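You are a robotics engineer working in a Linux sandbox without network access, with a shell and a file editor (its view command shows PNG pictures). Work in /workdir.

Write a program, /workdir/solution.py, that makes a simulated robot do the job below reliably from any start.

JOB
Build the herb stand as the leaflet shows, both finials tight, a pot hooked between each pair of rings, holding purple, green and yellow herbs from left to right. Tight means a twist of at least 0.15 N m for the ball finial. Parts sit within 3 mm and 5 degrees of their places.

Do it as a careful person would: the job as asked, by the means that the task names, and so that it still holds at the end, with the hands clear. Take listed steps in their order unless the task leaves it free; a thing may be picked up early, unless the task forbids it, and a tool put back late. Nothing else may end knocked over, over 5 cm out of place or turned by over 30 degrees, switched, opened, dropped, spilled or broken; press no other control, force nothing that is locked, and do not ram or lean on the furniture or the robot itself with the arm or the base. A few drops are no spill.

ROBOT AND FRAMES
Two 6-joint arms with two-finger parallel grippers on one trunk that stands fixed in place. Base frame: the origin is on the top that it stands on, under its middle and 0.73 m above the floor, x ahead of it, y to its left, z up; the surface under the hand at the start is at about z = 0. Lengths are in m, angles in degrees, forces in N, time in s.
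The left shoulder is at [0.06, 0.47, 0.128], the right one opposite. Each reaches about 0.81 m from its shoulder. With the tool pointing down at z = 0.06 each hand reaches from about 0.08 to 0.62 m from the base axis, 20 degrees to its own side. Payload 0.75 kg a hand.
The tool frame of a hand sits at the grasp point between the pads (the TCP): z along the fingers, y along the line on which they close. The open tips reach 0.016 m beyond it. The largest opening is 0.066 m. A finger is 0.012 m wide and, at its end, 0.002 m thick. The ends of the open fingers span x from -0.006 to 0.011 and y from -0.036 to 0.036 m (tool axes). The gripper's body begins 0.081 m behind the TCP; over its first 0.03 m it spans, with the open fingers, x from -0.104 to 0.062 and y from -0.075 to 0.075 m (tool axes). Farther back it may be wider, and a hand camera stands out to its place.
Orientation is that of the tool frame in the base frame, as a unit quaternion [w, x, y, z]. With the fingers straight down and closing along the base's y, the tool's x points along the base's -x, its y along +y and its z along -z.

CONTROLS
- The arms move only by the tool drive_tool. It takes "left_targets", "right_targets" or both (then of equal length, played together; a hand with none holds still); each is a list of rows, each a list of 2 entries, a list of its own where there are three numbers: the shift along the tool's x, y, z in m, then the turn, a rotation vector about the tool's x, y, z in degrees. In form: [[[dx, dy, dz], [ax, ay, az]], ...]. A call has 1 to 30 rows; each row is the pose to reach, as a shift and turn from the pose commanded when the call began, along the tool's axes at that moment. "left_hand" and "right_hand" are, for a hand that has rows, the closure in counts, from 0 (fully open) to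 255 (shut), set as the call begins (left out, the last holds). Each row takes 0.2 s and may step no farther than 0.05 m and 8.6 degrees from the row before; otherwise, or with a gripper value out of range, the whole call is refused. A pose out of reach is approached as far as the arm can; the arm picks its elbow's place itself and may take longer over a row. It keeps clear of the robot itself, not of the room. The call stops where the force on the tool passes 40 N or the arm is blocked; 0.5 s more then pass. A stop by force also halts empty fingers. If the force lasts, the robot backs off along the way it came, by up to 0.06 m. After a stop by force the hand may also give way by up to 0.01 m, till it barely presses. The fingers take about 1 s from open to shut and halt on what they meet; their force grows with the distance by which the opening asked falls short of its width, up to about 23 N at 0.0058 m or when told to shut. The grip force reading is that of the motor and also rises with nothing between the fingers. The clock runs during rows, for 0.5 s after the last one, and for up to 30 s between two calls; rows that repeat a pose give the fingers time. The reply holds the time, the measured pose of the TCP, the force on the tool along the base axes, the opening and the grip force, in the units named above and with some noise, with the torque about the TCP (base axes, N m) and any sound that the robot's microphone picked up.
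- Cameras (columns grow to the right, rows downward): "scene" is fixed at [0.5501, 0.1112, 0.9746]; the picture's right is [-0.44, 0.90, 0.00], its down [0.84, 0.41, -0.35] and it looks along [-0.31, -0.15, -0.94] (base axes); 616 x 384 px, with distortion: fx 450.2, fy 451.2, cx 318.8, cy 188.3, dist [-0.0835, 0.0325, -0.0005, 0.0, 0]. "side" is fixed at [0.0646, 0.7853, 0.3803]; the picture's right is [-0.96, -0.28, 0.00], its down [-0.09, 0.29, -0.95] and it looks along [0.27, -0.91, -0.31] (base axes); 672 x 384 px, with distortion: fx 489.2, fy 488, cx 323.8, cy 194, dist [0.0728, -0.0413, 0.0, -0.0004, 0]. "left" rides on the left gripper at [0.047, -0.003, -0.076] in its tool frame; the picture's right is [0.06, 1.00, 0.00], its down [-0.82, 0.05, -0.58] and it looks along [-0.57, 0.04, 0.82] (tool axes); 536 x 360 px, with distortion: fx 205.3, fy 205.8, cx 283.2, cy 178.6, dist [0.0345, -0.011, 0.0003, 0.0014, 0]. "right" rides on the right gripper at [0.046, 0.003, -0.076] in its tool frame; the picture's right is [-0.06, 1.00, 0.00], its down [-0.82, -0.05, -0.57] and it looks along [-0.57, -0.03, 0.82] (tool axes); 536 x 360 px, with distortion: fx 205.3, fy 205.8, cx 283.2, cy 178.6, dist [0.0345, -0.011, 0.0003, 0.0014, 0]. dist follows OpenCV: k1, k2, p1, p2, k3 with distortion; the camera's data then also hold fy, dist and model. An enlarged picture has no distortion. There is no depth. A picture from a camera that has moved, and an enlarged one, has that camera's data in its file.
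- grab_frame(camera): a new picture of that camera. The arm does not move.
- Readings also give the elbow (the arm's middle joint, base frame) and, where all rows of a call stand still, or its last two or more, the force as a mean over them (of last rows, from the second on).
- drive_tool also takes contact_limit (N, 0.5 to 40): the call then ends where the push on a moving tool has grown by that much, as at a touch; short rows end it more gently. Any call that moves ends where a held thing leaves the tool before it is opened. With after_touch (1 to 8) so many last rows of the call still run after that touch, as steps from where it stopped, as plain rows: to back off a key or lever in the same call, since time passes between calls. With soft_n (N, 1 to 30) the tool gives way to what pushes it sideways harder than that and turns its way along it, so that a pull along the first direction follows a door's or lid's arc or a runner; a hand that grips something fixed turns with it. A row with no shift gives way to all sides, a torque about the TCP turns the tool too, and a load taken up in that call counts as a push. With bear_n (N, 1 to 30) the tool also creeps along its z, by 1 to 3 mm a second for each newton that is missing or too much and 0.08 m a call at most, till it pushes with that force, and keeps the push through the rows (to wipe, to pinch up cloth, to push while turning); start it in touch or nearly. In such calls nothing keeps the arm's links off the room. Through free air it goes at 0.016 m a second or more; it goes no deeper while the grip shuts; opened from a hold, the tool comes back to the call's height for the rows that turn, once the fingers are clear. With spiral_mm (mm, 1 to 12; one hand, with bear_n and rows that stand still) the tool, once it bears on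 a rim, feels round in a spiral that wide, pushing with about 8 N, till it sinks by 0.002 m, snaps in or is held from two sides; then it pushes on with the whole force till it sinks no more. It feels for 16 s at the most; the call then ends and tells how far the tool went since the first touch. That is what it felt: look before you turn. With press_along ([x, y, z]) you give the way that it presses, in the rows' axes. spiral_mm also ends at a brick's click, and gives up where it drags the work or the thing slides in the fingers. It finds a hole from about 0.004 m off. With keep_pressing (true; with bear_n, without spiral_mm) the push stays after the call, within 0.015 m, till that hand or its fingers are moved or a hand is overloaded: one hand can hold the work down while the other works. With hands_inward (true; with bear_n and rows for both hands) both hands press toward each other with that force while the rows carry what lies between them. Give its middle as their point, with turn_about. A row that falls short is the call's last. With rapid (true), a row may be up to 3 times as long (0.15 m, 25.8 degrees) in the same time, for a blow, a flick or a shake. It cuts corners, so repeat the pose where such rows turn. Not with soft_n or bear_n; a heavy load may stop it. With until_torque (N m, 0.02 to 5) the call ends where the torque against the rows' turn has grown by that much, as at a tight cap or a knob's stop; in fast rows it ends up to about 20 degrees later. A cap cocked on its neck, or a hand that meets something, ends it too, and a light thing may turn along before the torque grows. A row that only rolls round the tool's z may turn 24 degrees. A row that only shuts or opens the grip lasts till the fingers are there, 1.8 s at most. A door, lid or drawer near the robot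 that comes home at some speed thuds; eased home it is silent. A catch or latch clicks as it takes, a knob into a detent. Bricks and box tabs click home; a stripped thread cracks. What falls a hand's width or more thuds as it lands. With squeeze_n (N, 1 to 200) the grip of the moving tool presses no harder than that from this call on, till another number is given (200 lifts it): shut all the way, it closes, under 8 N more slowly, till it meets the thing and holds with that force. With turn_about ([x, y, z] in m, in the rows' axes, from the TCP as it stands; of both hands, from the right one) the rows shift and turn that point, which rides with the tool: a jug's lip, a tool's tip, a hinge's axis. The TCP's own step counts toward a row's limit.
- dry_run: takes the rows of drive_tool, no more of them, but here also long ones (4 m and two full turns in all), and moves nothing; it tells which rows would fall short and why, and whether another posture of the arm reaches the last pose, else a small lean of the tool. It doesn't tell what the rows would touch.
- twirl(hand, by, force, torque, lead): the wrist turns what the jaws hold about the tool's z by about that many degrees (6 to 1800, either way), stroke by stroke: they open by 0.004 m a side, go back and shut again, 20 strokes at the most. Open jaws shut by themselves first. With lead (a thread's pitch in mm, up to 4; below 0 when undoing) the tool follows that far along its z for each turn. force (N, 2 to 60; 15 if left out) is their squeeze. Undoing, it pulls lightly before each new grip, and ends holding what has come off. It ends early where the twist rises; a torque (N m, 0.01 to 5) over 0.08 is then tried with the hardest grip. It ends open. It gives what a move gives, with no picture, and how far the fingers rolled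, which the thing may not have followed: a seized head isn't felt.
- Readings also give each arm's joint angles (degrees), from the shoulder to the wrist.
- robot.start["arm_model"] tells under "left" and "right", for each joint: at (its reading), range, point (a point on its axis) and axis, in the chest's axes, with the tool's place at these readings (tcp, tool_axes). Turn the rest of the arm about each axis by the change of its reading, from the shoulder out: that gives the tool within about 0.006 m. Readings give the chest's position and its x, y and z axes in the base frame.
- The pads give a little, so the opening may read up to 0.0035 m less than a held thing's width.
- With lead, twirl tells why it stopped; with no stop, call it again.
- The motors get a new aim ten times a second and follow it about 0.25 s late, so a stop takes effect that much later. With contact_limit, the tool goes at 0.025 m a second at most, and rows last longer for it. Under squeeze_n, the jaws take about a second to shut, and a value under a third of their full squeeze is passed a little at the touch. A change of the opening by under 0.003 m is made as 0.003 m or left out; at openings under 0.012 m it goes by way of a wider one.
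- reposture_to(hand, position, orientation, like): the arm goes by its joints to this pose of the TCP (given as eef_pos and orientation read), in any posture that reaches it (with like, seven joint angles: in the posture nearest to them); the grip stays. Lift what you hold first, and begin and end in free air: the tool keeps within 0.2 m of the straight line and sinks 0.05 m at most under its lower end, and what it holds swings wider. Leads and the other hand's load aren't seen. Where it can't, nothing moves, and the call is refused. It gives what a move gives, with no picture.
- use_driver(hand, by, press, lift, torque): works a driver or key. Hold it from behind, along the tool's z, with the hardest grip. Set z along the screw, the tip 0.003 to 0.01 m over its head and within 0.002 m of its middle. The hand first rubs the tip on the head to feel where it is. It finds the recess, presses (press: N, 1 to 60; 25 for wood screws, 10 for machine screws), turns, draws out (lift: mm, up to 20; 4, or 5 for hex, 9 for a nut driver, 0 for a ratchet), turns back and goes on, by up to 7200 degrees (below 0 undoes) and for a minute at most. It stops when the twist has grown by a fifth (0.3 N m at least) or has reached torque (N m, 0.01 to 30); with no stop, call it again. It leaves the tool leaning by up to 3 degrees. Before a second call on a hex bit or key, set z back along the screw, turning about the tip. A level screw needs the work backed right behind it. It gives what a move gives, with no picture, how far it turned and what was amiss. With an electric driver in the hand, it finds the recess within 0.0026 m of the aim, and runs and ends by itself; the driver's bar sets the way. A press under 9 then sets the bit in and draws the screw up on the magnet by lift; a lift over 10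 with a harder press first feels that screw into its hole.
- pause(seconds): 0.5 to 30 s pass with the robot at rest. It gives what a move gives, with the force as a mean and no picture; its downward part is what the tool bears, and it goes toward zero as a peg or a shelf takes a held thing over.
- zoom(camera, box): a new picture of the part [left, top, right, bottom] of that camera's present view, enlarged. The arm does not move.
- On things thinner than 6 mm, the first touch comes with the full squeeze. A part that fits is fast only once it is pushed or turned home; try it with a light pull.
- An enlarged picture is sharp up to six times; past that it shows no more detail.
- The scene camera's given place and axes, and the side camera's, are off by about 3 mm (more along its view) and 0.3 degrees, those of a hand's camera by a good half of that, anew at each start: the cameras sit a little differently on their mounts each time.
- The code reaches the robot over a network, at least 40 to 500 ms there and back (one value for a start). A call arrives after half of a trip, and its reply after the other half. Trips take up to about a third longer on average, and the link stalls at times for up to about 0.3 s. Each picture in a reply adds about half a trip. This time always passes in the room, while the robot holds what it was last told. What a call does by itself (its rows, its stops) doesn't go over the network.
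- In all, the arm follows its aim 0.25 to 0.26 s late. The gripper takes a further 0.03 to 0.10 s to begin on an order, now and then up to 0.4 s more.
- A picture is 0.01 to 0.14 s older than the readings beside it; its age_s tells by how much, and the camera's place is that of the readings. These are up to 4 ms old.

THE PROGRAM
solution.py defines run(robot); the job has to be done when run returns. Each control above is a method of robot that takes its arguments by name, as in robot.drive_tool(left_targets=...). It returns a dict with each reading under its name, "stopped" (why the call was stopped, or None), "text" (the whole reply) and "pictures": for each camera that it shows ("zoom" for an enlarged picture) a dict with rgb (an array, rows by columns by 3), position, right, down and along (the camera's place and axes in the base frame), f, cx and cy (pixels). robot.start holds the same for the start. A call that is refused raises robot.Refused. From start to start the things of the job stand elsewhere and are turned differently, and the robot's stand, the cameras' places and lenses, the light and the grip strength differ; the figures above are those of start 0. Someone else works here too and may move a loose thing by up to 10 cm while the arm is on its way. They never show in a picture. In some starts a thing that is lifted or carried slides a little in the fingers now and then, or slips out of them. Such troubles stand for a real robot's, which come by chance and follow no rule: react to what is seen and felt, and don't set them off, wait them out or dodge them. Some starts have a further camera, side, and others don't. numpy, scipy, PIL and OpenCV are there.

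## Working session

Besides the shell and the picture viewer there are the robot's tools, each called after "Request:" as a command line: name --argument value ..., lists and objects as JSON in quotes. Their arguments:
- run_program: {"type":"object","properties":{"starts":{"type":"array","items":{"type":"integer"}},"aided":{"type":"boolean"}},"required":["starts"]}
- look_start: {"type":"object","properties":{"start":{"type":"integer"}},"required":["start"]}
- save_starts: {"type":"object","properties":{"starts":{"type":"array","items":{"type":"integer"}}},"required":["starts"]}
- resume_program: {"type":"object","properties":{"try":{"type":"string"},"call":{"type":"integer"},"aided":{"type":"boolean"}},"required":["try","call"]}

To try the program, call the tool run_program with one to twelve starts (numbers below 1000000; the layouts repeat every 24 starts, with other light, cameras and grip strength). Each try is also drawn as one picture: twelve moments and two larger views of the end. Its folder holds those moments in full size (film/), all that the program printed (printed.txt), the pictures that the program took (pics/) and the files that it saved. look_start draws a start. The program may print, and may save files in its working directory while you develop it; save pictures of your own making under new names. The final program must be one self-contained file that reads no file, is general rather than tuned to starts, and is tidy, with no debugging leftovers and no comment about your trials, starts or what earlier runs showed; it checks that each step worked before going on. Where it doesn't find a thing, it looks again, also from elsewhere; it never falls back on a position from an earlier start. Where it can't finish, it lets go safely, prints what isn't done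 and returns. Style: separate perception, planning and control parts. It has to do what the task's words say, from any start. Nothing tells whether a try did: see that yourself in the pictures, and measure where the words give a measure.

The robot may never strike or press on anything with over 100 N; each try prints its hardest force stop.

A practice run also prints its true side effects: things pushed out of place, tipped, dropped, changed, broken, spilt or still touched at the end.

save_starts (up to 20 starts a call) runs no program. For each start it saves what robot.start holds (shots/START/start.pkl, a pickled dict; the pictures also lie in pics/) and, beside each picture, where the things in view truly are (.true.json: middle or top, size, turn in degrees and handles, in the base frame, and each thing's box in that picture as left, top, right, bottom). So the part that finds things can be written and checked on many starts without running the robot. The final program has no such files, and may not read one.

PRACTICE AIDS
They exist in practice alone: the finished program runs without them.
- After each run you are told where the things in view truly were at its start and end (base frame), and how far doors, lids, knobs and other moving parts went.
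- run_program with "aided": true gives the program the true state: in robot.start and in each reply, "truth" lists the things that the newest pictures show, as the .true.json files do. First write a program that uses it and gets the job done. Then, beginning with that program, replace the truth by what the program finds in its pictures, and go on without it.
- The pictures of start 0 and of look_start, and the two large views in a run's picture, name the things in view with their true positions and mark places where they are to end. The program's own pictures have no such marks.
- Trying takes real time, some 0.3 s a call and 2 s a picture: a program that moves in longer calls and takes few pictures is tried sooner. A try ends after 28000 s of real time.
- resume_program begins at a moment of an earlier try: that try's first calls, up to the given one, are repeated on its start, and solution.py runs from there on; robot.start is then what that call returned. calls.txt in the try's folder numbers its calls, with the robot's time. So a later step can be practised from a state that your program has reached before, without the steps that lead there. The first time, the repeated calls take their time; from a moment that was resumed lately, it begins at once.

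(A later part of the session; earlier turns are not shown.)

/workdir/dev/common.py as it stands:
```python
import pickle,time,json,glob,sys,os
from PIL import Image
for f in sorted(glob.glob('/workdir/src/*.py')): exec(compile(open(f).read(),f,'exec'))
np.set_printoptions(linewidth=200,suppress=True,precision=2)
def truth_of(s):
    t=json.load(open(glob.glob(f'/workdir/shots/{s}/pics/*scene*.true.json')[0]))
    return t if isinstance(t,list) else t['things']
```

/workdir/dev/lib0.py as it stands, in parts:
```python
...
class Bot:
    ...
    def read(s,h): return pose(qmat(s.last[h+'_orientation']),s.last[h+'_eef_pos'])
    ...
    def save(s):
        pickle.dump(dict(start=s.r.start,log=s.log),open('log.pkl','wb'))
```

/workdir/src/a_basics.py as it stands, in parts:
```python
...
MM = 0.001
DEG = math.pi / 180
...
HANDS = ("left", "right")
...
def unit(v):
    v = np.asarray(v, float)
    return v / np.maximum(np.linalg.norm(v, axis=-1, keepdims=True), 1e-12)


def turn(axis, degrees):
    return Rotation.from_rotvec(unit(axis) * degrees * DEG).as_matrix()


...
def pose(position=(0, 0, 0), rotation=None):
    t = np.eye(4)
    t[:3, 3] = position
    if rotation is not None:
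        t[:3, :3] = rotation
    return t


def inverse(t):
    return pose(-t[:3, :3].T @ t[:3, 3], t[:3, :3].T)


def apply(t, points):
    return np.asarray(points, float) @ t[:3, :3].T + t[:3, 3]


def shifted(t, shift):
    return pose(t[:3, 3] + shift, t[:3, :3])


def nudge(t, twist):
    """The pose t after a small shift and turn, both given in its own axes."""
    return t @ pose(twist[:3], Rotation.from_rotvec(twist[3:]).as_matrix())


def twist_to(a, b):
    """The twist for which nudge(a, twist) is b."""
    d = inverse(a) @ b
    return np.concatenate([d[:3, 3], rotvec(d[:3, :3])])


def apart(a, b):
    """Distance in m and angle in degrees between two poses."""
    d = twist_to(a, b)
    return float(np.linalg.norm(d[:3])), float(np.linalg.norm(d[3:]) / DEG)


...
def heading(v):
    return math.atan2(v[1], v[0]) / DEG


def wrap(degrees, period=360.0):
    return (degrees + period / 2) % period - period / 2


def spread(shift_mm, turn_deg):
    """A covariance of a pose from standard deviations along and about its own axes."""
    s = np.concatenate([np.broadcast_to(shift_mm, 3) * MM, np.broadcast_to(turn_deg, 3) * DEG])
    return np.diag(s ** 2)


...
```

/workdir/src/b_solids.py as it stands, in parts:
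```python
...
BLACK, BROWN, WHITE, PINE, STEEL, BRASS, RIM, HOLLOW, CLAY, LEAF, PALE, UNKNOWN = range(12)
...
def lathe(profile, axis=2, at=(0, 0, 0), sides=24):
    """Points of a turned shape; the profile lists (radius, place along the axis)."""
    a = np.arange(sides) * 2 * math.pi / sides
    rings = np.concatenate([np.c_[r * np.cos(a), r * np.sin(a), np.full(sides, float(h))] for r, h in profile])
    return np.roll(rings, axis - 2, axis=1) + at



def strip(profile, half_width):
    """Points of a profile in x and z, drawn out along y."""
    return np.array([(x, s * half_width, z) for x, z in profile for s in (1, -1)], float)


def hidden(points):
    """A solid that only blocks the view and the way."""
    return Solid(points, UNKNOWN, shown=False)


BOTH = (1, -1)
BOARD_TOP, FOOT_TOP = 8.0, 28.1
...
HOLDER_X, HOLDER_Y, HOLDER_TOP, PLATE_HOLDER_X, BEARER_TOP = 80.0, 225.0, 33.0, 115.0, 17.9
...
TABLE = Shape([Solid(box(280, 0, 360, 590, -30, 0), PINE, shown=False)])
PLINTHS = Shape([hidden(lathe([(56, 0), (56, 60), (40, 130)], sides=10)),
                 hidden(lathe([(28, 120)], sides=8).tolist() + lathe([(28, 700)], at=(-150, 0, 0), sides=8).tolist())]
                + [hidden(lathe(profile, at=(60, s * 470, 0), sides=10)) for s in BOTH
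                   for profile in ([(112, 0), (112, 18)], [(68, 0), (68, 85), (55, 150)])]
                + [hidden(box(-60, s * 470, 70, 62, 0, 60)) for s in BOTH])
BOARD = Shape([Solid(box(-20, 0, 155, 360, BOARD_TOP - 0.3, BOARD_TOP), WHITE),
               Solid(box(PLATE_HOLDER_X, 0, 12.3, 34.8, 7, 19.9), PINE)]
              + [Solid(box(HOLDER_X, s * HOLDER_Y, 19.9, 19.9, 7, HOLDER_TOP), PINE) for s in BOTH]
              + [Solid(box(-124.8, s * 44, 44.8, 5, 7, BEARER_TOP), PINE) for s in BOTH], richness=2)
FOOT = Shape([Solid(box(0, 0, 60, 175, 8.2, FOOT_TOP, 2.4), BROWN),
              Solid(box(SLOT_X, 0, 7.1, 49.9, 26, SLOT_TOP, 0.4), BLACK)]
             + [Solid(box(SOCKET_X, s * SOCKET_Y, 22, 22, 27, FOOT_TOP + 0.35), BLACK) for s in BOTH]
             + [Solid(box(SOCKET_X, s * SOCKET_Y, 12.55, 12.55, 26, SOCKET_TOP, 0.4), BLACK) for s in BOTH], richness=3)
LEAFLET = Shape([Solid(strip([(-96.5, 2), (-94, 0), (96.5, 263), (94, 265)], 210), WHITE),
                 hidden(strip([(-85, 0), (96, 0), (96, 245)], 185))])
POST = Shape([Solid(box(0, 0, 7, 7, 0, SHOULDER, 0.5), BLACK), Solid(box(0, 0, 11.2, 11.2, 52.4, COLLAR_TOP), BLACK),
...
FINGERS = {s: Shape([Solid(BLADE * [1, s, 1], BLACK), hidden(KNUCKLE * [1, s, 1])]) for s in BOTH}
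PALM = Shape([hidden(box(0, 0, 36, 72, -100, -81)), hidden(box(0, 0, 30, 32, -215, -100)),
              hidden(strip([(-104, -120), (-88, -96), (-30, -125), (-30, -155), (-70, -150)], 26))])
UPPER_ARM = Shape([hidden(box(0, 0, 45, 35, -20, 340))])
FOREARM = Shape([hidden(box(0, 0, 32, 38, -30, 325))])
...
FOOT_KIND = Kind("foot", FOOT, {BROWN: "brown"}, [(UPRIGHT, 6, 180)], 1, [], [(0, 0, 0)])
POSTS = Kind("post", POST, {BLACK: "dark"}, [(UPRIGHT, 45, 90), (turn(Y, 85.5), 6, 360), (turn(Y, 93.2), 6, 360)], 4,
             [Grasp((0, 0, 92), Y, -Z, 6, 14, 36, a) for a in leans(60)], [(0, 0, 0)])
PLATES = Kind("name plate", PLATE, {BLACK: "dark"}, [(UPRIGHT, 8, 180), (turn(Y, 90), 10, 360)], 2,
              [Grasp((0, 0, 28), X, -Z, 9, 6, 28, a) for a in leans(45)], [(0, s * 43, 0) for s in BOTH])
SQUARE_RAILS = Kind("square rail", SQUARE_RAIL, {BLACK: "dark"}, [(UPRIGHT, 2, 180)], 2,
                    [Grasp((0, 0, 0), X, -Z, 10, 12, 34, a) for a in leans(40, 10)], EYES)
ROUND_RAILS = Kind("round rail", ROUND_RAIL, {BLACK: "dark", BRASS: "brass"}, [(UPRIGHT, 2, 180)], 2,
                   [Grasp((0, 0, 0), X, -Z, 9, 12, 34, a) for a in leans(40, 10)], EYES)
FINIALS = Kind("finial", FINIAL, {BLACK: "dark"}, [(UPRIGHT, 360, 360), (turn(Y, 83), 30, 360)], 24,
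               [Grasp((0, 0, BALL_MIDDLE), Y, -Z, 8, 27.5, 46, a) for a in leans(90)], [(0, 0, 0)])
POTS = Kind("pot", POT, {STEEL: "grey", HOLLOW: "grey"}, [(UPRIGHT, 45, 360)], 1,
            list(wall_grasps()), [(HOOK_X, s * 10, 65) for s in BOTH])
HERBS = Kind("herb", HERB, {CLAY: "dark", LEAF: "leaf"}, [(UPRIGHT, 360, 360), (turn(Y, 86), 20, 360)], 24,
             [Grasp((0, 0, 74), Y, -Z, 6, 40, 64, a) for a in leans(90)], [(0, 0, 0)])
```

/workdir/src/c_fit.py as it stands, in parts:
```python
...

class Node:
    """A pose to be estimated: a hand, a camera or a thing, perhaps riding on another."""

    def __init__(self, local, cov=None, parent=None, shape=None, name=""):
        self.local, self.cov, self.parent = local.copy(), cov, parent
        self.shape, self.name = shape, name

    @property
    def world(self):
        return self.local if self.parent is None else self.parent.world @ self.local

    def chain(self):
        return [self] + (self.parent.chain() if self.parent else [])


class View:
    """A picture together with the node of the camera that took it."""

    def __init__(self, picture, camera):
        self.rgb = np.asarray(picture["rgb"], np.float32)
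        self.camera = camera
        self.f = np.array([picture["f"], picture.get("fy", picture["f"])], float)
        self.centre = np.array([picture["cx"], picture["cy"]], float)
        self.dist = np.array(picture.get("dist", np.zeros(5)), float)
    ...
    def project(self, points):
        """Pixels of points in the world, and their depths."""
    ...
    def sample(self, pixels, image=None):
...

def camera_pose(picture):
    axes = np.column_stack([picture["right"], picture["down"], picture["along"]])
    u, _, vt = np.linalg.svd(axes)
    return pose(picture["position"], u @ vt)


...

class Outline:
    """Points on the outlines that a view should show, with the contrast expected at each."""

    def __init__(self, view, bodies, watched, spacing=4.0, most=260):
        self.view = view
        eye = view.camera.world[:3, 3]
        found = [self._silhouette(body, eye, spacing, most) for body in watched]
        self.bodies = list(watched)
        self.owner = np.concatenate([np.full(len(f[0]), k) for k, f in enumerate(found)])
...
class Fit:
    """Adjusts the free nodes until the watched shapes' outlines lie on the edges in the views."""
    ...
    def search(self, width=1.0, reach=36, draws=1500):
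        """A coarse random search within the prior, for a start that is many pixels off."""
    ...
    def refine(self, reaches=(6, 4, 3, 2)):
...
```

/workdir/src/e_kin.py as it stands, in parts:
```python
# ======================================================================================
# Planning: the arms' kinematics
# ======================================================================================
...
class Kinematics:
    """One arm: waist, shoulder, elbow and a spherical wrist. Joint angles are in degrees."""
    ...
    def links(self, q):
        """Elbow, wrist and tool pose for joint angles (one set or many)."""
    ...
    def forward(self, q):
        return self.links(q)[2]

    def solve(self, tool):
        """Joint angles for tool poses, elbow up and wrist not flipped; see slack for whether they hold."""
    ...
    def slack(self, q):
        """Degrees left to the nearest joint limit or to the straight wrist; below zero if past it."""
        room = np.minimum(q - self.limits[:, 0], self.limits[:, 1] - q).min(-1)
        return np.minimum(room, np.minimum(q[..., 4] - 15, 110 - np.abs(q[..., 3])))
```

View /workdir/v/m2.png

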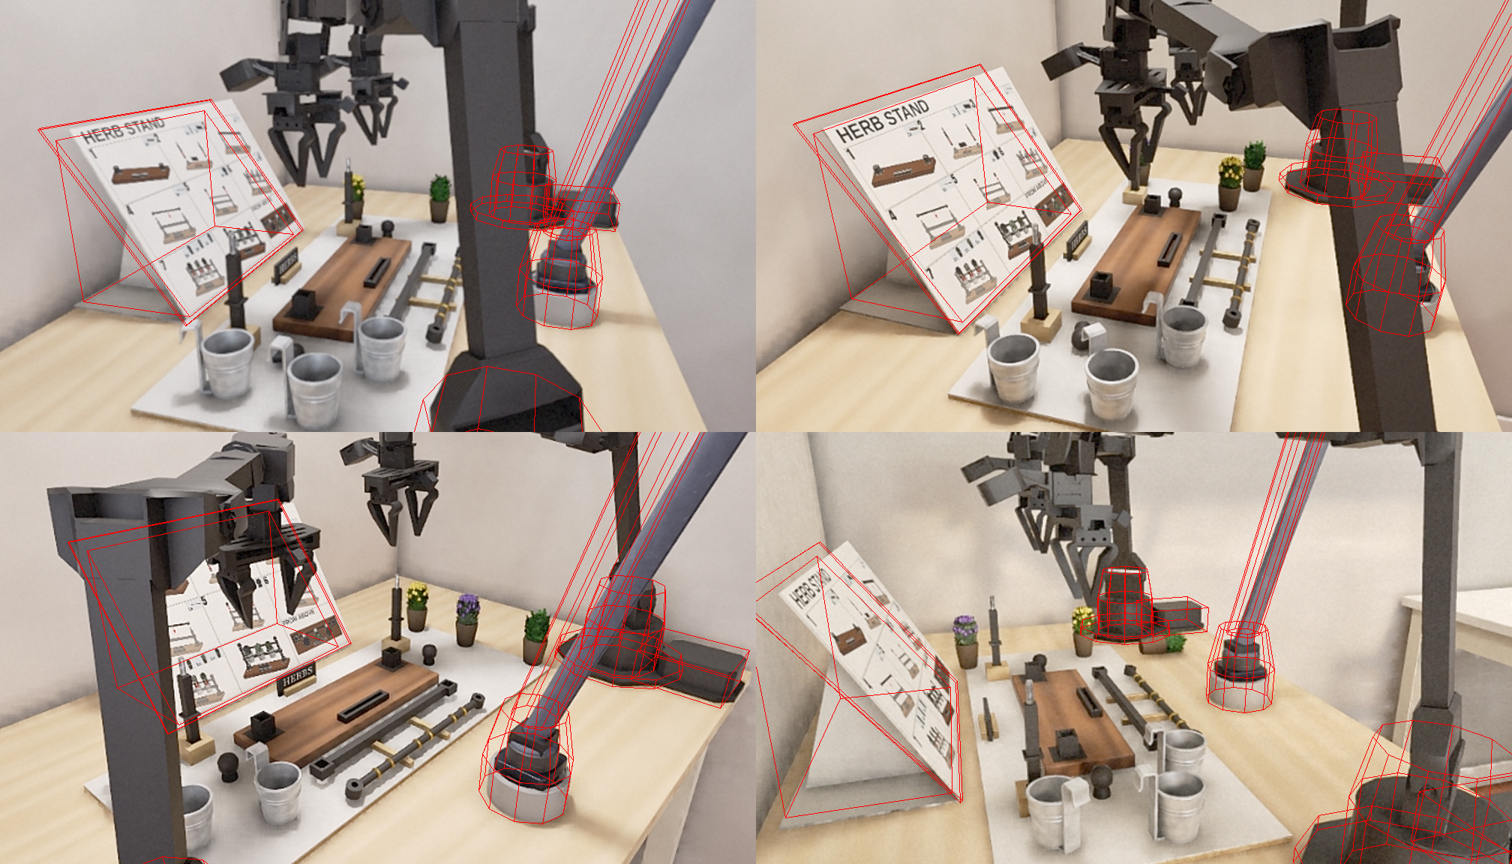

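```bash
cd /workdir; python3 - <<'E'
s=open('src/b_solids.py').read()
s=s.replace("""hidden(lathe([(28, 120)], sides=8).tolist() + lathe([(28, 700)], at=(-150, 0, 0), sides=8).tolist())]""","""hidden(np.concatenate([lathe([(28, 120)], sides=8), lathe([(70, 700)], at=(-240, 0, 0), sides=8)]))]""")
s=s.replace("""strip([(-96.5, 2), (-94, 0), (96.5, 263), (94, 265)], 210)""","""strip([(-96.5, 2), (-94, 0), (58, 263), (55.5, 265)], 210)""")
s=s.replace("""strip([(-85, 0), (96, 0), (96, 245)], 185)""","""strip([(-85, 0), (96, 0), (48, 235)], 185)""")
open('src/b_solids.py','w').write(s)
E
git init -q . 2>/dev/null; mv src/e_kin.py src/c_kin.py; mv src/c_fit.py src/e_fit.py
python3 - <<'E'
s=open('/workdir/src/c_kin.py').read()
s=s.replace("# Planning: the arms' kinematics","# The model of the arms and of the workplace")
s=s.replace('''        return np.minimum(room, np.minimum(q[..., 4] - 15, 110 - np.abs(q[..., 3])))
''','''        return np.minimum(room, np.minimum(q[..., 4] - 15, 110 - np.abs(q[..., 3])))
''')
open('/workdir/src/c_kin.py','w').write(s)
f=open('/workdir/src/e_fit.py').read()
i,j=f.index('class Node:'),f.index('class View:')
node=f[i:j]; f=f[:i]+f[j:]
i,j=f.index('def camera_pose('),f.index('class Outline:')
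f=f[:i]+f[j:]
open('/workdir/src/e_fit.py','w').write(f)
E
cat > src/d_world.py <<'E'

class Node:
    """A pose to be estimated: a hand, a camera or a thing, perhaps riding on another."""

    def __init__(self, local, cov=None, parent=None, shape=None):
        self.local, self.cov, self.parent, self.shape = local.copy(), cov, parent, shape

    @property
    def world(self):
        return self.local if self.parent is None else self.parent.world @ self.local

    def chain(self):
        return [self] + (self.parent.chain() if self.parent else [])

    def doubt(self, frame, shift_mm, turn_deg):
        """Sets the uncertainty, given along and about the axes of some frame in the world."""
        t = inverse(self.world) @ frame
        carry = np.block([[t[:3, :3], np.cross(t[:3, 3], t[:3, :3].T).T], [np.zeros((3, 3)), t[:3, :3]]])
        self.cov = carry @ spread(shift_mm, turn_deg) @ carry.T


class Part(Node):
    """A loose thing. It rides on a hand while it is held."""

    def __init__(self, kind, local):
        super().__init__(local, shape=kind.shape)
        self.kind, self.colour, self.seat, self.grasp = kind, None, None, None

    @property
    def name(self):
        return f"{self.colour} {self.kind.name}" if self.colour else self.kind.name

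    @property
    def middle(self):
        return apply(self.world, self.shape.middle)

    def ride_on(self, parent):
        world = self.world
        self.parent, self.local = parent, world if parent is None else inverse(parent.world) @ world

    def doubt_on_floor(self, shift_mm, turn_deg, rocking=1.0):
        """Uncertainty of a thing at rest: it may have slid and turned, but hardly risen or tipped."""
        self.doubt(pose(self.middle), (shift_mm, shift_mm, 0.3 * rocking), (0.3 * rocking, 0.3 * rocking, turn_deg))
        if self.kind is ROUND_RAILS:
            self.cov[4, 4] += (6 * DEG) ** 2
        if self.kind.round:
            self.cov[5] = self.cov[:, 5] = 0


def camera_pose(picture):
    u, _, vt = np.linalg.svd(np.column_stack([picture["right"], picture["down"], picture["along"]]))
    return pose(picture["position"], u @ vt)


def tool_pose(reply, hand):
    w, x, y, z = reply[f"{hand}_orientation"]
    return pose(reply[f"{hand}_eef_pos"], Rotation.from_quat([x, y, z, w]).as_matrix())


class Limb:
    """Where an arm truly is. Its readings are corrected by errors that are learnt from its camera.

    The errors are an offset for each joint, a shift of the base, a shift of the tool, and a
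    small rest that holds only near the posture in which it was seen.
    """

    PRIOR = np.concatenate([[1.2, 0.6, 0.6, 3.0, 1.8, 2.2], np.array([7, 7, 2, 1, 1, 1]) * MM,
                            np.full(3, 0.8 * MM), np.full(3, 0.16 * DEG)])

    def __init__(self, name, start):
        self.name = name
        self.kin = Kinematics(start["arm_model"][name], start["chest position"])
        self.error, self.cov = np.zeros(18), np.diag(self.PRIOR ** 2)
        self.read = tool_pose(start, name)
        self.given_mount = inverse(self.read) @ camera_pose(start["pictures"][name])
        self.hand = Node(self.read, shape=PALM)
        self.camera = Node(self.given_mount, spread((1.1, 1.1, 2.5), 0.15), self.hand)
        self.fingers = {s: Node(np.eye(4), parent=self.hand, shape=FINGERS[s]) for s in BOTH}
        self.links = [Node(np.eye(4), shape=UPPER_ARM), Node(np.eye(4), shape=FOREARM)]
        self.held = None
        self.note(self.read, start[f"{name}_finger_gap"])

    @property
    def bodies(self):
        return [self.hand, *self.fingers.values(), *self.links]

    def note(self, read, gap=None):
        """Takes in new readings."""
        distance, angle = apart(self.read, read)
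        fade = np.ones(18)
        fade[12:] = math.exp(-distance / 0.25 - angle / 50)
        self.error, self.cov = self.error * fade, self.cov * np.outer(fade, fade) + np.diag((1 - fade ** 2) * self.PRIOR ** 2)
        self.read, self.q = read, self.kin.solve(read)
        if gap is not None:
            self.gap = gap
        self._refresh()

    def _offset(self, error):
        return nudge(pose(error[9:12]), error[12:])

    def true_pose(self, q, error=None):
        """The true tool pose for joint readings (one set or many)."""
        error = self.error if error is None else error
        return pose(error[6:9]) @ self.kin.forward(q + error[:6]) @ self._offset(error)

    def joints_for(self, tool):
        """The joint readings at which the tool truly has this pose (one or many)."""
        return self.kin.solve(pose(-self.error[6:9]) @ tool @ inverse(self._offset(self.error))) - self.error[:6]

    def elbow_and_wrist(self, q):
        elbow, wrist, _ = self.kin.links(q + self.error[:6])
        return elbow + self.error[6:9], wrist + self.error[6:9]

    def _refresh(self):
        self.hand.local = self.true_pose(self.q)
        steps = np.diag(self.PRIOR * 1e-3)
        self.gain = np.array([twist_to(self.hand.local, self.true_pose(self.q, self.error + s)) / s.sum() for s in steps]).T
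        self.hand.cov = self.gain @ self.cov @ self.gain.T + spread(0.15, 0.03)
        for s, finger in self.fingers.items():
            finger.local = pose(Y * s * self.gap / 2)
        joints = [self.kin.shoulder + self.error[6:9], *self.elbow_and_wrist(self.q)]
        across = unit(np.cross(Z, joints[2] - joints[0]))
        for link, a, b in zip(self.links, joints, joints[1:]):
            link.local = pose(a, np.column_stack([np.cross(across, unit(b - a)), across, unit(b - a)]))

    def learn(self, seen, cov):
        """Takes in the hand's pose as fitted to a picture, with the covariance that is left."""
        self._refresh()
        weight = self.cov @ self.gain.T @ np.linalg.inv(self.hand.cov)
        self.error = self.error + weight @ twist_to(self.hand.local, seen)
        self.cov = self.cov - weight @ (self.hand.cov - cov) @ weight.T
        self.error[12:] += twist_to(self.true_pose(self.q), seen)
        self._refresh()


def cast(origin, rays, bodies):
    """Distance to, and tone of, the first thing that each ray meets."""
    best = np.full(len(rays), np.inf)
    tone = np.full(len(rays), PALE)
    for body in bodies:
        back = inverse(body.world)
        o, d = apply(back, origin), rays @ back[:3, :3].T
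        shape = body.shape
        to = shape.centres - o
        along = d @ to.T
        near = (np.sum(to * to, 1) - along ** 2 < shape.radii ** 2) & (along > -shape.radii)
        for k in np.flatnonzero(near.any(0)):
            which = np.flatnonzero(near[:, k])
            planes = shape.solids[k].planes
            slope = d[which] @ planes[:, :3].T
            slope[np.abs(slope) < 1e-12] = 1e-12
            t = -(planes[:, :3] @ o + planes[:, 3]) / slope
            enter = np.where(slope < 0, t, -np.inf).max(1)
            leave = np.where(slope > 0, t, np.inf).min(1)
            hit = (enter < leave) & (enter > 0) & (enter < best[which])
            best[which[hit]] = enter[hit]
            tone[which[hit]] = shape.solids[k].tone
    return best, tone


class World:
    """What is known to stand where. The work board, once found, anchors all other places."""

    def __init__(self, start):
        self.limbs = {hand: Limb(hand, start) for hand in HANDS}
        self.table, self.plinths = Node(np.eye(4), shape=TABLE), Node(np.eye(4), shape=PLINTHS)
        self.board = self.foot = self.leaflet = None
        self.parts = []

    def things(self, but=()):
        """All that stands on the table, and the table."""
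        known = [self.table, self.plinths, self.board, self.foot, self.leaflet] + self.parts
        return [b for b in known if b is not None and b not in but and b.parent is None]

    def bodies(self, but=()):
        held = [p for p in self.parts if p.parent is not None and p not in but]
        return self.things(but) + held + [b for limb in self.limbs.values() for b in limb.bodies]

    def of_kind(self, kind):
        return [p for p in self.parts if p.kind is kind]

    def floor(self, point, kind):
        """The height of what a thing of this kind rests on at that place."""
        if self.board is None:
            return BOARD_TOP * MM
        for body, top in ((self.foot, FOOT_TOP), (self.board, BOARD_TOP)):
            x, y, _ = at = apply(inverse(body.world), point)
            slab = body.shape.solids[0]
            if np.all(at[:2] > slab.low[:2]) and np.all(at[:2] < slab.high[:2]):
                on_bearers = kind in (SQUARE_RAILS, ROUND_RAILS) and -0.172 < x < -0.078 and abs(y) < 0.1
                return (BEARER_TOP - 1.5 if on_bearers else top) * MM
        return 0.0
E
cat > src/f_eyes.py <<'E'

def hue_maps(view, bodies):
    """How well each pixel goes with each hue, leaving out what known things cover."""
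    columns, rows = view.size.astype(int)
    grid = np.stack(np.meshgrid(np.arange(1, columns, 3), np.arange(1, rows, 3)), -1)
    tone = cast(view.camera.world[:3, 3], view.ray(grid).reshape(-1, 3), bodies)[1].reshape(grid.shape[:2])
    coarse = view.sample(grid)
    paper = coarse[tone == WHITE] if np.sum(tone == WHITE) > 60 else coarse.reshape(-1, 3)
    paper = paper[paper.min(1) >= np.median(paper.min(1))]
    colour = (view.smooth + 4) / (np.median(paper, 0) + 4).astype(np.float32)
    r, g, b = np.moveaxis(np.log(colour), -1, 0)
    light = colour.max(-1)

    def above(value, low, high):
        return np.clip((value - low) / (high - low), 0, 1)

    maps = {"purple": above(b - g, 0.15, 0.35), "yellow": above(g - b, 0.6, 0.8) * above(g - r, -0.3, -0.2) * above(light, 0.4, 0.6),
            "green": above(g - r, 0.0, 0.15) * above(g - b, 0.15, 0.35), "dark": above(light, 0.6, 0.42),
            "brown": above(r - g, 0.28, 0.4) * above(light, 0.25, 0.4), "brass": above(r - b, 0.5, 0.8),
            "grey": above(np.abs(r - b), 0.25, 0.15) * above(light, 0.92, 0.8) * above(light, 0.22, 0.35)}
    maps["leaf"] = np.maximum.reduce([maps["purple"], maps["yellow"], maps["green"]])
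    maps["leaf"] = np.maximum(cv2.dilate(maps["leaf"], np.ones((2, 2), np.uint8)), 0.4 * maps["dark"])
    bare = np.isin(tone, (WHITE, PINE, BROWN, PALE)).astype(np.uint8)
    bare = cv2.resize(bare, None, fx=3, fy=3, interpolation=cv2.INTER_NEAREST)
    bare = np.pad(bare, ((0, 2), (0, 2)), "edge")[:rows, :columns]
    return {hue: (image * bare).astype(np.float32) for hue, image in maps.items()}


def stencil(view, kind, placed):
    """Masks of a kind's hues and of a halo round them, and where its middle lies in them."""
    pixels, depth = view.project(apply(placed, np.vstack([kind.shape.points, kind.shape.middle])))
    halo = max(2, int(round(0.005 * view.f[0] / depth[-1])))
    corner = np.round(pixels[-1] - pixels.min(0)).astype(int) + halo + 1
    pixels = pixels - pixels[-1] + corner
    label = np.zeros(np.ceil(pixels.max(0)[::-1]).astype(int) + halo + 2, np.uint8)
    first = np.cumsum([0] + [len(s.points) for s in kind.shape.solids])
    for k in np.argsort([-depth[a:b].mean() for a, b in zip(first, first[1:])]):
        hull = cv2.convexHull(np.round(pixels[first[k]:first[k + 1]] * 8).astype(np.int32))
        cv2.fillConvexPoly(label, hull, int(kind.shape.tones[k]) + 1, shift=3)
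    masks = {hue: np.isin(label, [t + 1 for t, h in kind.hues.items() if h == hue]) for hue in set(kind.hues.values())}
    ring = (cv2.dilate(label, np.ones((2 * halo + 1,) * 2, np.uint8)) > 0) & (label == 0)
    return masks, ring, corner


def sweep(view, kind, maps, floor, near, radius):
    """Poses, best first, at which a kind's silhouette covers its hues and is ringed by others."""
    eye, found = view.camera.world[:3, 3], []
    tile, pad = int(view.f[0] * 0.16), int(view.size.max())
    hues = sorted(set(kind.hues.values()))
    maps = {hue: np.pad(maps[hue], pad) for hue in hues}
    any_hue = np.maximum.reduce(list(maps.values()))

    def land(pixel, rest):
        ray, height = view.ray(pixel), apply(rest, kind.shape.middle)[2]
        spot = eye + ray * (height - eye[2]) / min(ray[2], -1e-3)
        return eye + ray * (height + floor(spot, kind) - eye[2]) / min(ray[2], -1e-3)

    def put(rest, yaw, spot):
        turned = pose(rotation=turn(Z, yaw)) @ rest
        return shifted(turned, spot - apply(turned, kind.shape.middle))

    for left, top in itertools.product(range(0, int(view.size[0]), tile), range(0, int(view.size[1]), tile)):
        if any_hue[pad + top:pad + top + tile, pad + left:pad + left + tile].sum() < 8:
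            continue
        for rest, headings in zip(kind.rests, kind.headings):
            spot = land((left + tile / 2, top + tile / 2), rest)
            away = np.linalg.norm(spot - eye)
            if np.linalg.norm((spot - near)[:2]) > radius + 0.15 * away or spot[2] > eye[2] - 0.2 * away or away < 0.1:
                continue
            for yaw in headings:
                masks, ring, corner = stencil(view, kind, put(rest, yaw, spot))
                if max(ring.shape) > pad - tile:
                    continue
                x, y = pad + left - corner[0], pad + top - corner[1]
                window = np.s_[y:y + tile + ring.shape[0] - 1, x:x + tile + ring.shape[1] - 1]
                total = sum(mask.sum() for mask in masks.values())
                score = sum(cv2.matchTemplate(maps[hue][window], np.float32(mask / total), cv2.TM_CCORR) for hue, mask in masks.items())
                score = score - 0.8 * cv2.matchTemplate(any_hue[window], np.float32(ring / ring.sum()), cv2.TM_CCORR)
                for _ in range(2):
                    _, best, _, at = cv2.minMaxLoc(score)
                    cv2.circle(score, at, min(ring.shape) // 2, 0, -1)
                    if best > 0.2:
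                        found.append((best, rest, yaw, (left + at[0], top + at[1])))
    kept = []
    for best, rest, yaw, pixel in sorted(found, key=lambda f: -f[0])[:400]:
        spot = land(pixel, rest)
        on_table = np.all(spot[:2] > TABLE.low[:2]) and np.all(spot[:2] < TABLE.high[:2])
        rivals = [k for k in kept if np.linalg.norm((k[2] - spot)[:2]) < 0.03]
        if on_table and np.linalg.norm((spot - near)[:2]) < radius and len(rivals) < 4:
            if not any(k[3] is rest and abs(wrap(k[4] - yaw)) < 25 for k in rivals):
                kept.append((best, put(rest, yaw, spot), spot, rest, yaw))
    return [k[:2] for k in kept]
E
cat > dev/t4.py <<'E'
exec(open("dev/common.py").read())
ims=[]
for s in [int(a) for a in sys.argv[1:]]:
    d=pickle.load(open(f'shots/{s}/start.pkl','rb')); TT=truth_of(s); T={t['name']:t for t in TT}
    w=World(d); p=d['pictures']['scene']; cam=Node(camera_pose(p),spread(3,.3)); v=View(p,cam)
    t0=time.time(); m=hue_maps(v,w.bodies()); c=sweep(v,FOOT_KIND,m,w.floor,np.array([.3,0,0]),.3)
    f=np.array(T['herb stand foot']['centre'])*[1,1,0]
    print(s,'foot',[(round(a,2),np.round((b[:2,3]-f[:2])*1000),round(heading(b[:3,0]))) for a,b in c[:3]],round(time.time()-t0,2))
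    w.board=Node(pose(f),shape=BOARD); w.foot=Node(pose(f),shape=FOOT); L=T['leaflet']; w.leaflet=Node(pose([*L['centre'][:2],0],turn(Z,L['yaw']+90)),shape=LEAFLET)
    w.parts=[Part(POSTS,pose(f+[.08,s_*.225,.008])) for s_ in BOTH]+[Part(PLATES,pose(f+[.115,0,.008]))]
    fit=Fit([v],w.bodies(),[cam],[w.board,w.foot]).search().refine()
    m=hue_maps(v,w.bodies())
    ims.append(np.concatenate([v.rgb,255*np.dstack([m['dark'],m['leaf'],m['grey']])],1)[:384,:1232].astype(np.uint8))
    for k,word in ((SQUARE_RAILS,'square rail'),(ROUND_RAILS,'round rail'),(POTS,'pot'),(HERBS,'bunch'),(FINIALS,'finial')):
        t0=time.time(); rail='rail' in word
        c=sweep(v,k,m,w.floor,f+[-.12,0,0] if rail else f,.12 if rail else .7)
        G=np.array([t['centre'] for t in TT if word in t['name']])
        out=[]
        for a,b in c[:14]:
            e=np.linalg.norm((G-apply(b,k.shape.middle))[:,:2],axis=1); out.append(f"{a:.2f}:{'%d/%d'%(e.argmin(),e.min()*1000) if e.min()<.025 else 'x'}{'L' if b[2,2]<.5 else ''}")
        print('  ',word,round(time.time()-t0,2),' '.join(out))
H=max(i.shape[0] for i in ims);W=max(i.shape[1] for i in ims)
Image.fromarray(np.concatenate([np.pad(i,((0,H-i.shape[0]),(0,W-i.shape[1]),(0,0))) for i in ims[:3]])).save('v/m2.png')
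E
python3 dev/t4.py 0 6 7 1 2 3
```

```text
0 foot [] 0.44
   square rail 1.27 0.48:0/0 0.45:0/5 0.42:x 0.42:x 0.41:x 0.41:x 0.28:x 0.25:x 0.24:x 0.24:x 0.23:x 0.21:x 0.21:x 0.21:x
   round rail 1.9 0.52:0/2 0.46:x 0.46:0/4 0.42:x 0.31:x 0.31:x 0.27:x 0.25:x 0.24:x
   pot 0.24 0.59:x 0.58:x 0.56:x 0.56:x 0.56:x 0.56:x 0.56:x 0.55:x 0.54:x 0.54:x 0.53:x 0.53:x 0.52:x 0.52:x
   bunch 0.44 0.52:0/11 0.47:xL 0.44:1/2 0.42:0/16L 0.42:1/9L 0.35:xL 0.35:xL 0.33:xL 0.32:xL 0.32:xL 0.32:xL 0.31:xL 0.30:xL 0.29:xL
   finial 0.28 0.68:xL 0.68:xL 0.67:xL 0.66:xL 0.66:x 0.65:xL 0.64:xL 0.63:xL 0.63:xL 0.63:xL 0.62:xL 0.61:xL 0.61:xL 0.61:xL
6 foot [] 0.38
   square rail 1.2 0.62:0/2 0.54:x 0.46:x 0.44:x 0.44:x 0.41:x 0.37:x 0.32:x 0.26:x 0.23:x 0.23:x 0.22:x
   round rail 1.73 0.66:x 0.54:0/0 0.53:0/0 0.45:x 0.43:x 0.43:x 0.42:x 0.41:x 0.37:x 0.31:x 0.29:x 0.25:x 0.24:x
   pot 0.26 0.59:x 0.58:x 0.58:x 0.57:x 0.57:2/18 0.56:x 0.56:x 0.56:x 0.55:x 0.55:x 0.55:x 0.55:2/17 0.55:x 0.54:x
   bunch 0.48 0.78:2/6 0.56:2/21L 0.46:2/2L 0.44:xL 0.36:xL 0.35:xL 0.35:xL 0.35:2/14L 0.34:xL 0.33:xL 0.33:xL 0.33:xL 0.32:xL 0.32:xL
   finial 0.29 0.80:0/1 0.70:xL 0.70:xL 0.69:xL 0.69:xL 0.68:xL 0.68:0/3L 0.67:x 0.66:xL 0.66:0/0L 0.66:0/6L 0.66:xL 0.65:x 0.65:xL
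7 foot [] 0.73
   square rail 1.16 0.77:0/1 0.59:0/1 0.52:x 0.52:x 0.51:x 0.50:x 0.49:x 0.47:x 0.42:x 0.38:x 0.30:x 0.29:x 0.28:x 0.28:x
   round rail 1.73 0.73:x 0.56:0/1 0.53:0/1 0.52:x 0.50:x 0.47:x 0.46:x 0.45:x 0.43:x 0.31:x 0.31:x 0.30:x 0.27:x 0.25:x
   pot 0.24 0.58:0/11 0.58:0/4 0.56:0/7 0.55:x 0.55:x 0.54:x 0.54:x 0.52:x 0.52:x 0.52:0/6 0.52:x 0.52:x 0.51:x 0.51:x
   bunch 0.42 0.80:2/4L 0.67:1/3 0.59:x 0.58:2/2L 0.50:1/11L 0.43:xL 0.38:1/7L 0.36:xL 0.36:xL 0.36:xL 0.35:xL 0.35:xL 0.35:xL 0.35:xL
   finial 0.27 0.81:0/1 0.73:xL 0.73:xL 0.72:0/2L 0.72:0/2L 0.71:xL 0.71:1/1 0.71:xL 0.71:1/1L 0.70:x 0.70:xL 0.70:0/2L 0.69:1/1L 0.68:xL
1 foot [] 0.76
   square rail 1.82 0.79:x 0.76:0/4 0.61:x 0.59:x 0.58:x 0.48:x 0.40:x 0.40:x 0.29:x 0.28:x 0.27:x 0.27:x 0.26:x 0.25:x
   round rail 2.83 0.80:0/2 0.63:x 0.59:x 0.56:0/2 0.47:x 0.43:x 0.36:x 0.35:x 0.35:x 0.34:x 0.34:x 0.33:x 0.29:x 0.24:x
   pot 0.2 0.55:x 0.53:0/4 0.53:x 0.53:0/18 0.53:x 0.52:x 0.52:x 0.52:x 0.52:0/8 0.52:x 0.51:x 0.50:x 0.50:x 0.50:x
   bunch 0.47 0.72:2/1 0.68:0/6 0.54:2/5L 0.53:0/11L 0.47:1/19L 0.47:2/8L 0.45:xL 0.43:2/9L 0.40:xL 0.40:0/24L 0.39:xL 0.38:xL 0.38:xL 0.38:xL
   finial 0.27 0.82:1/1 0.73:xL 0.72:1/4L 0.71:1/4L 0.71:xL 0.71:xL 0.70:1/2L 0.69:xL 0.69:xL 0.68:xL 0.68:x 0.68:xL 0.68:xL 0.67:xL
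2 foot [] 1.02
   square rail 1.78 0.66:x 0.53:x 0.52:x 0.51:x 0.49:x 0.39:x 0.35:x 0.30:x 0.29:x 0.24:x 0.24:x 0.21:x 0.21:0/22
   round rail 2.74 0.71:0/1 0.53:x 0.49:x 0.47:0/1 0.46:x 0.44:x 0.43:x 0.36:x 0.27:x 0.24:x 0.22:x 0.21:x 0.21:x
   pot 0.21 0.58:x 0.57:x 0.56:x 0.55:x 0.54:x 0.54:x 0.54:x 0.53:x 0.53:x 0.52:x 0.52:x 0.52:x 0.52:x 0.51:x
   bunch 0.47 0.75:2/8 0.69:xL 0.55:xL 0.47:1/24L 0.45:xL 0.40:xL 0.40:xL 0.37:xL 0.36:xL 0.36:xL 0.33:xL 0.33:1/3L 0.33:1/4 0.32:xL
   finial 0.29 0.69:xL 0.69:x 0.68:xL 0.68:x 0.66:xL 0.64:xL 0.63:x 0.63:xL 0.61:xL 0.61:xL 0.61:xL 0.60:xL 0.60:xL 0.60:xL
3 foot [] 0.74
   square rail 0.98 0.36:x 0.34:x 0.31:x 0.31:x 0.30:x 0.22:x 0.20:x
   round rail 1.29 0.38:0/2 0.35:x 0.34:x 0.33:0/5
   pot 0.2 0.61:x 0.60:x 0.57:x 0.57:x 0.57:x 0.57:x 0.56:x 0.55:x 0.55:x 0.54:x 0.54:x 0.53:x 0.53:x 0.52:x
   bunch 0.38 0.81:2/10 0.65:xL 0.64:2/20L 0.64:1/5 0.55:xL 0.50:xL 0.41:0/22L 0.41:0/19L 0.40:0/23L 0.38:xL 0.38:xL 0.37:2/20L 0.37:xL 0.36:1/23L
   finial 0.26 0.66:xL 0.66:x 0.66:xL 0.66:xL 0.65:xL 0.64:xL 0.63:xL 0.63:xL 0.63:xL 0.62:xL 0.62:xL 0.62:x 0.62:xL 0.62:xL
```

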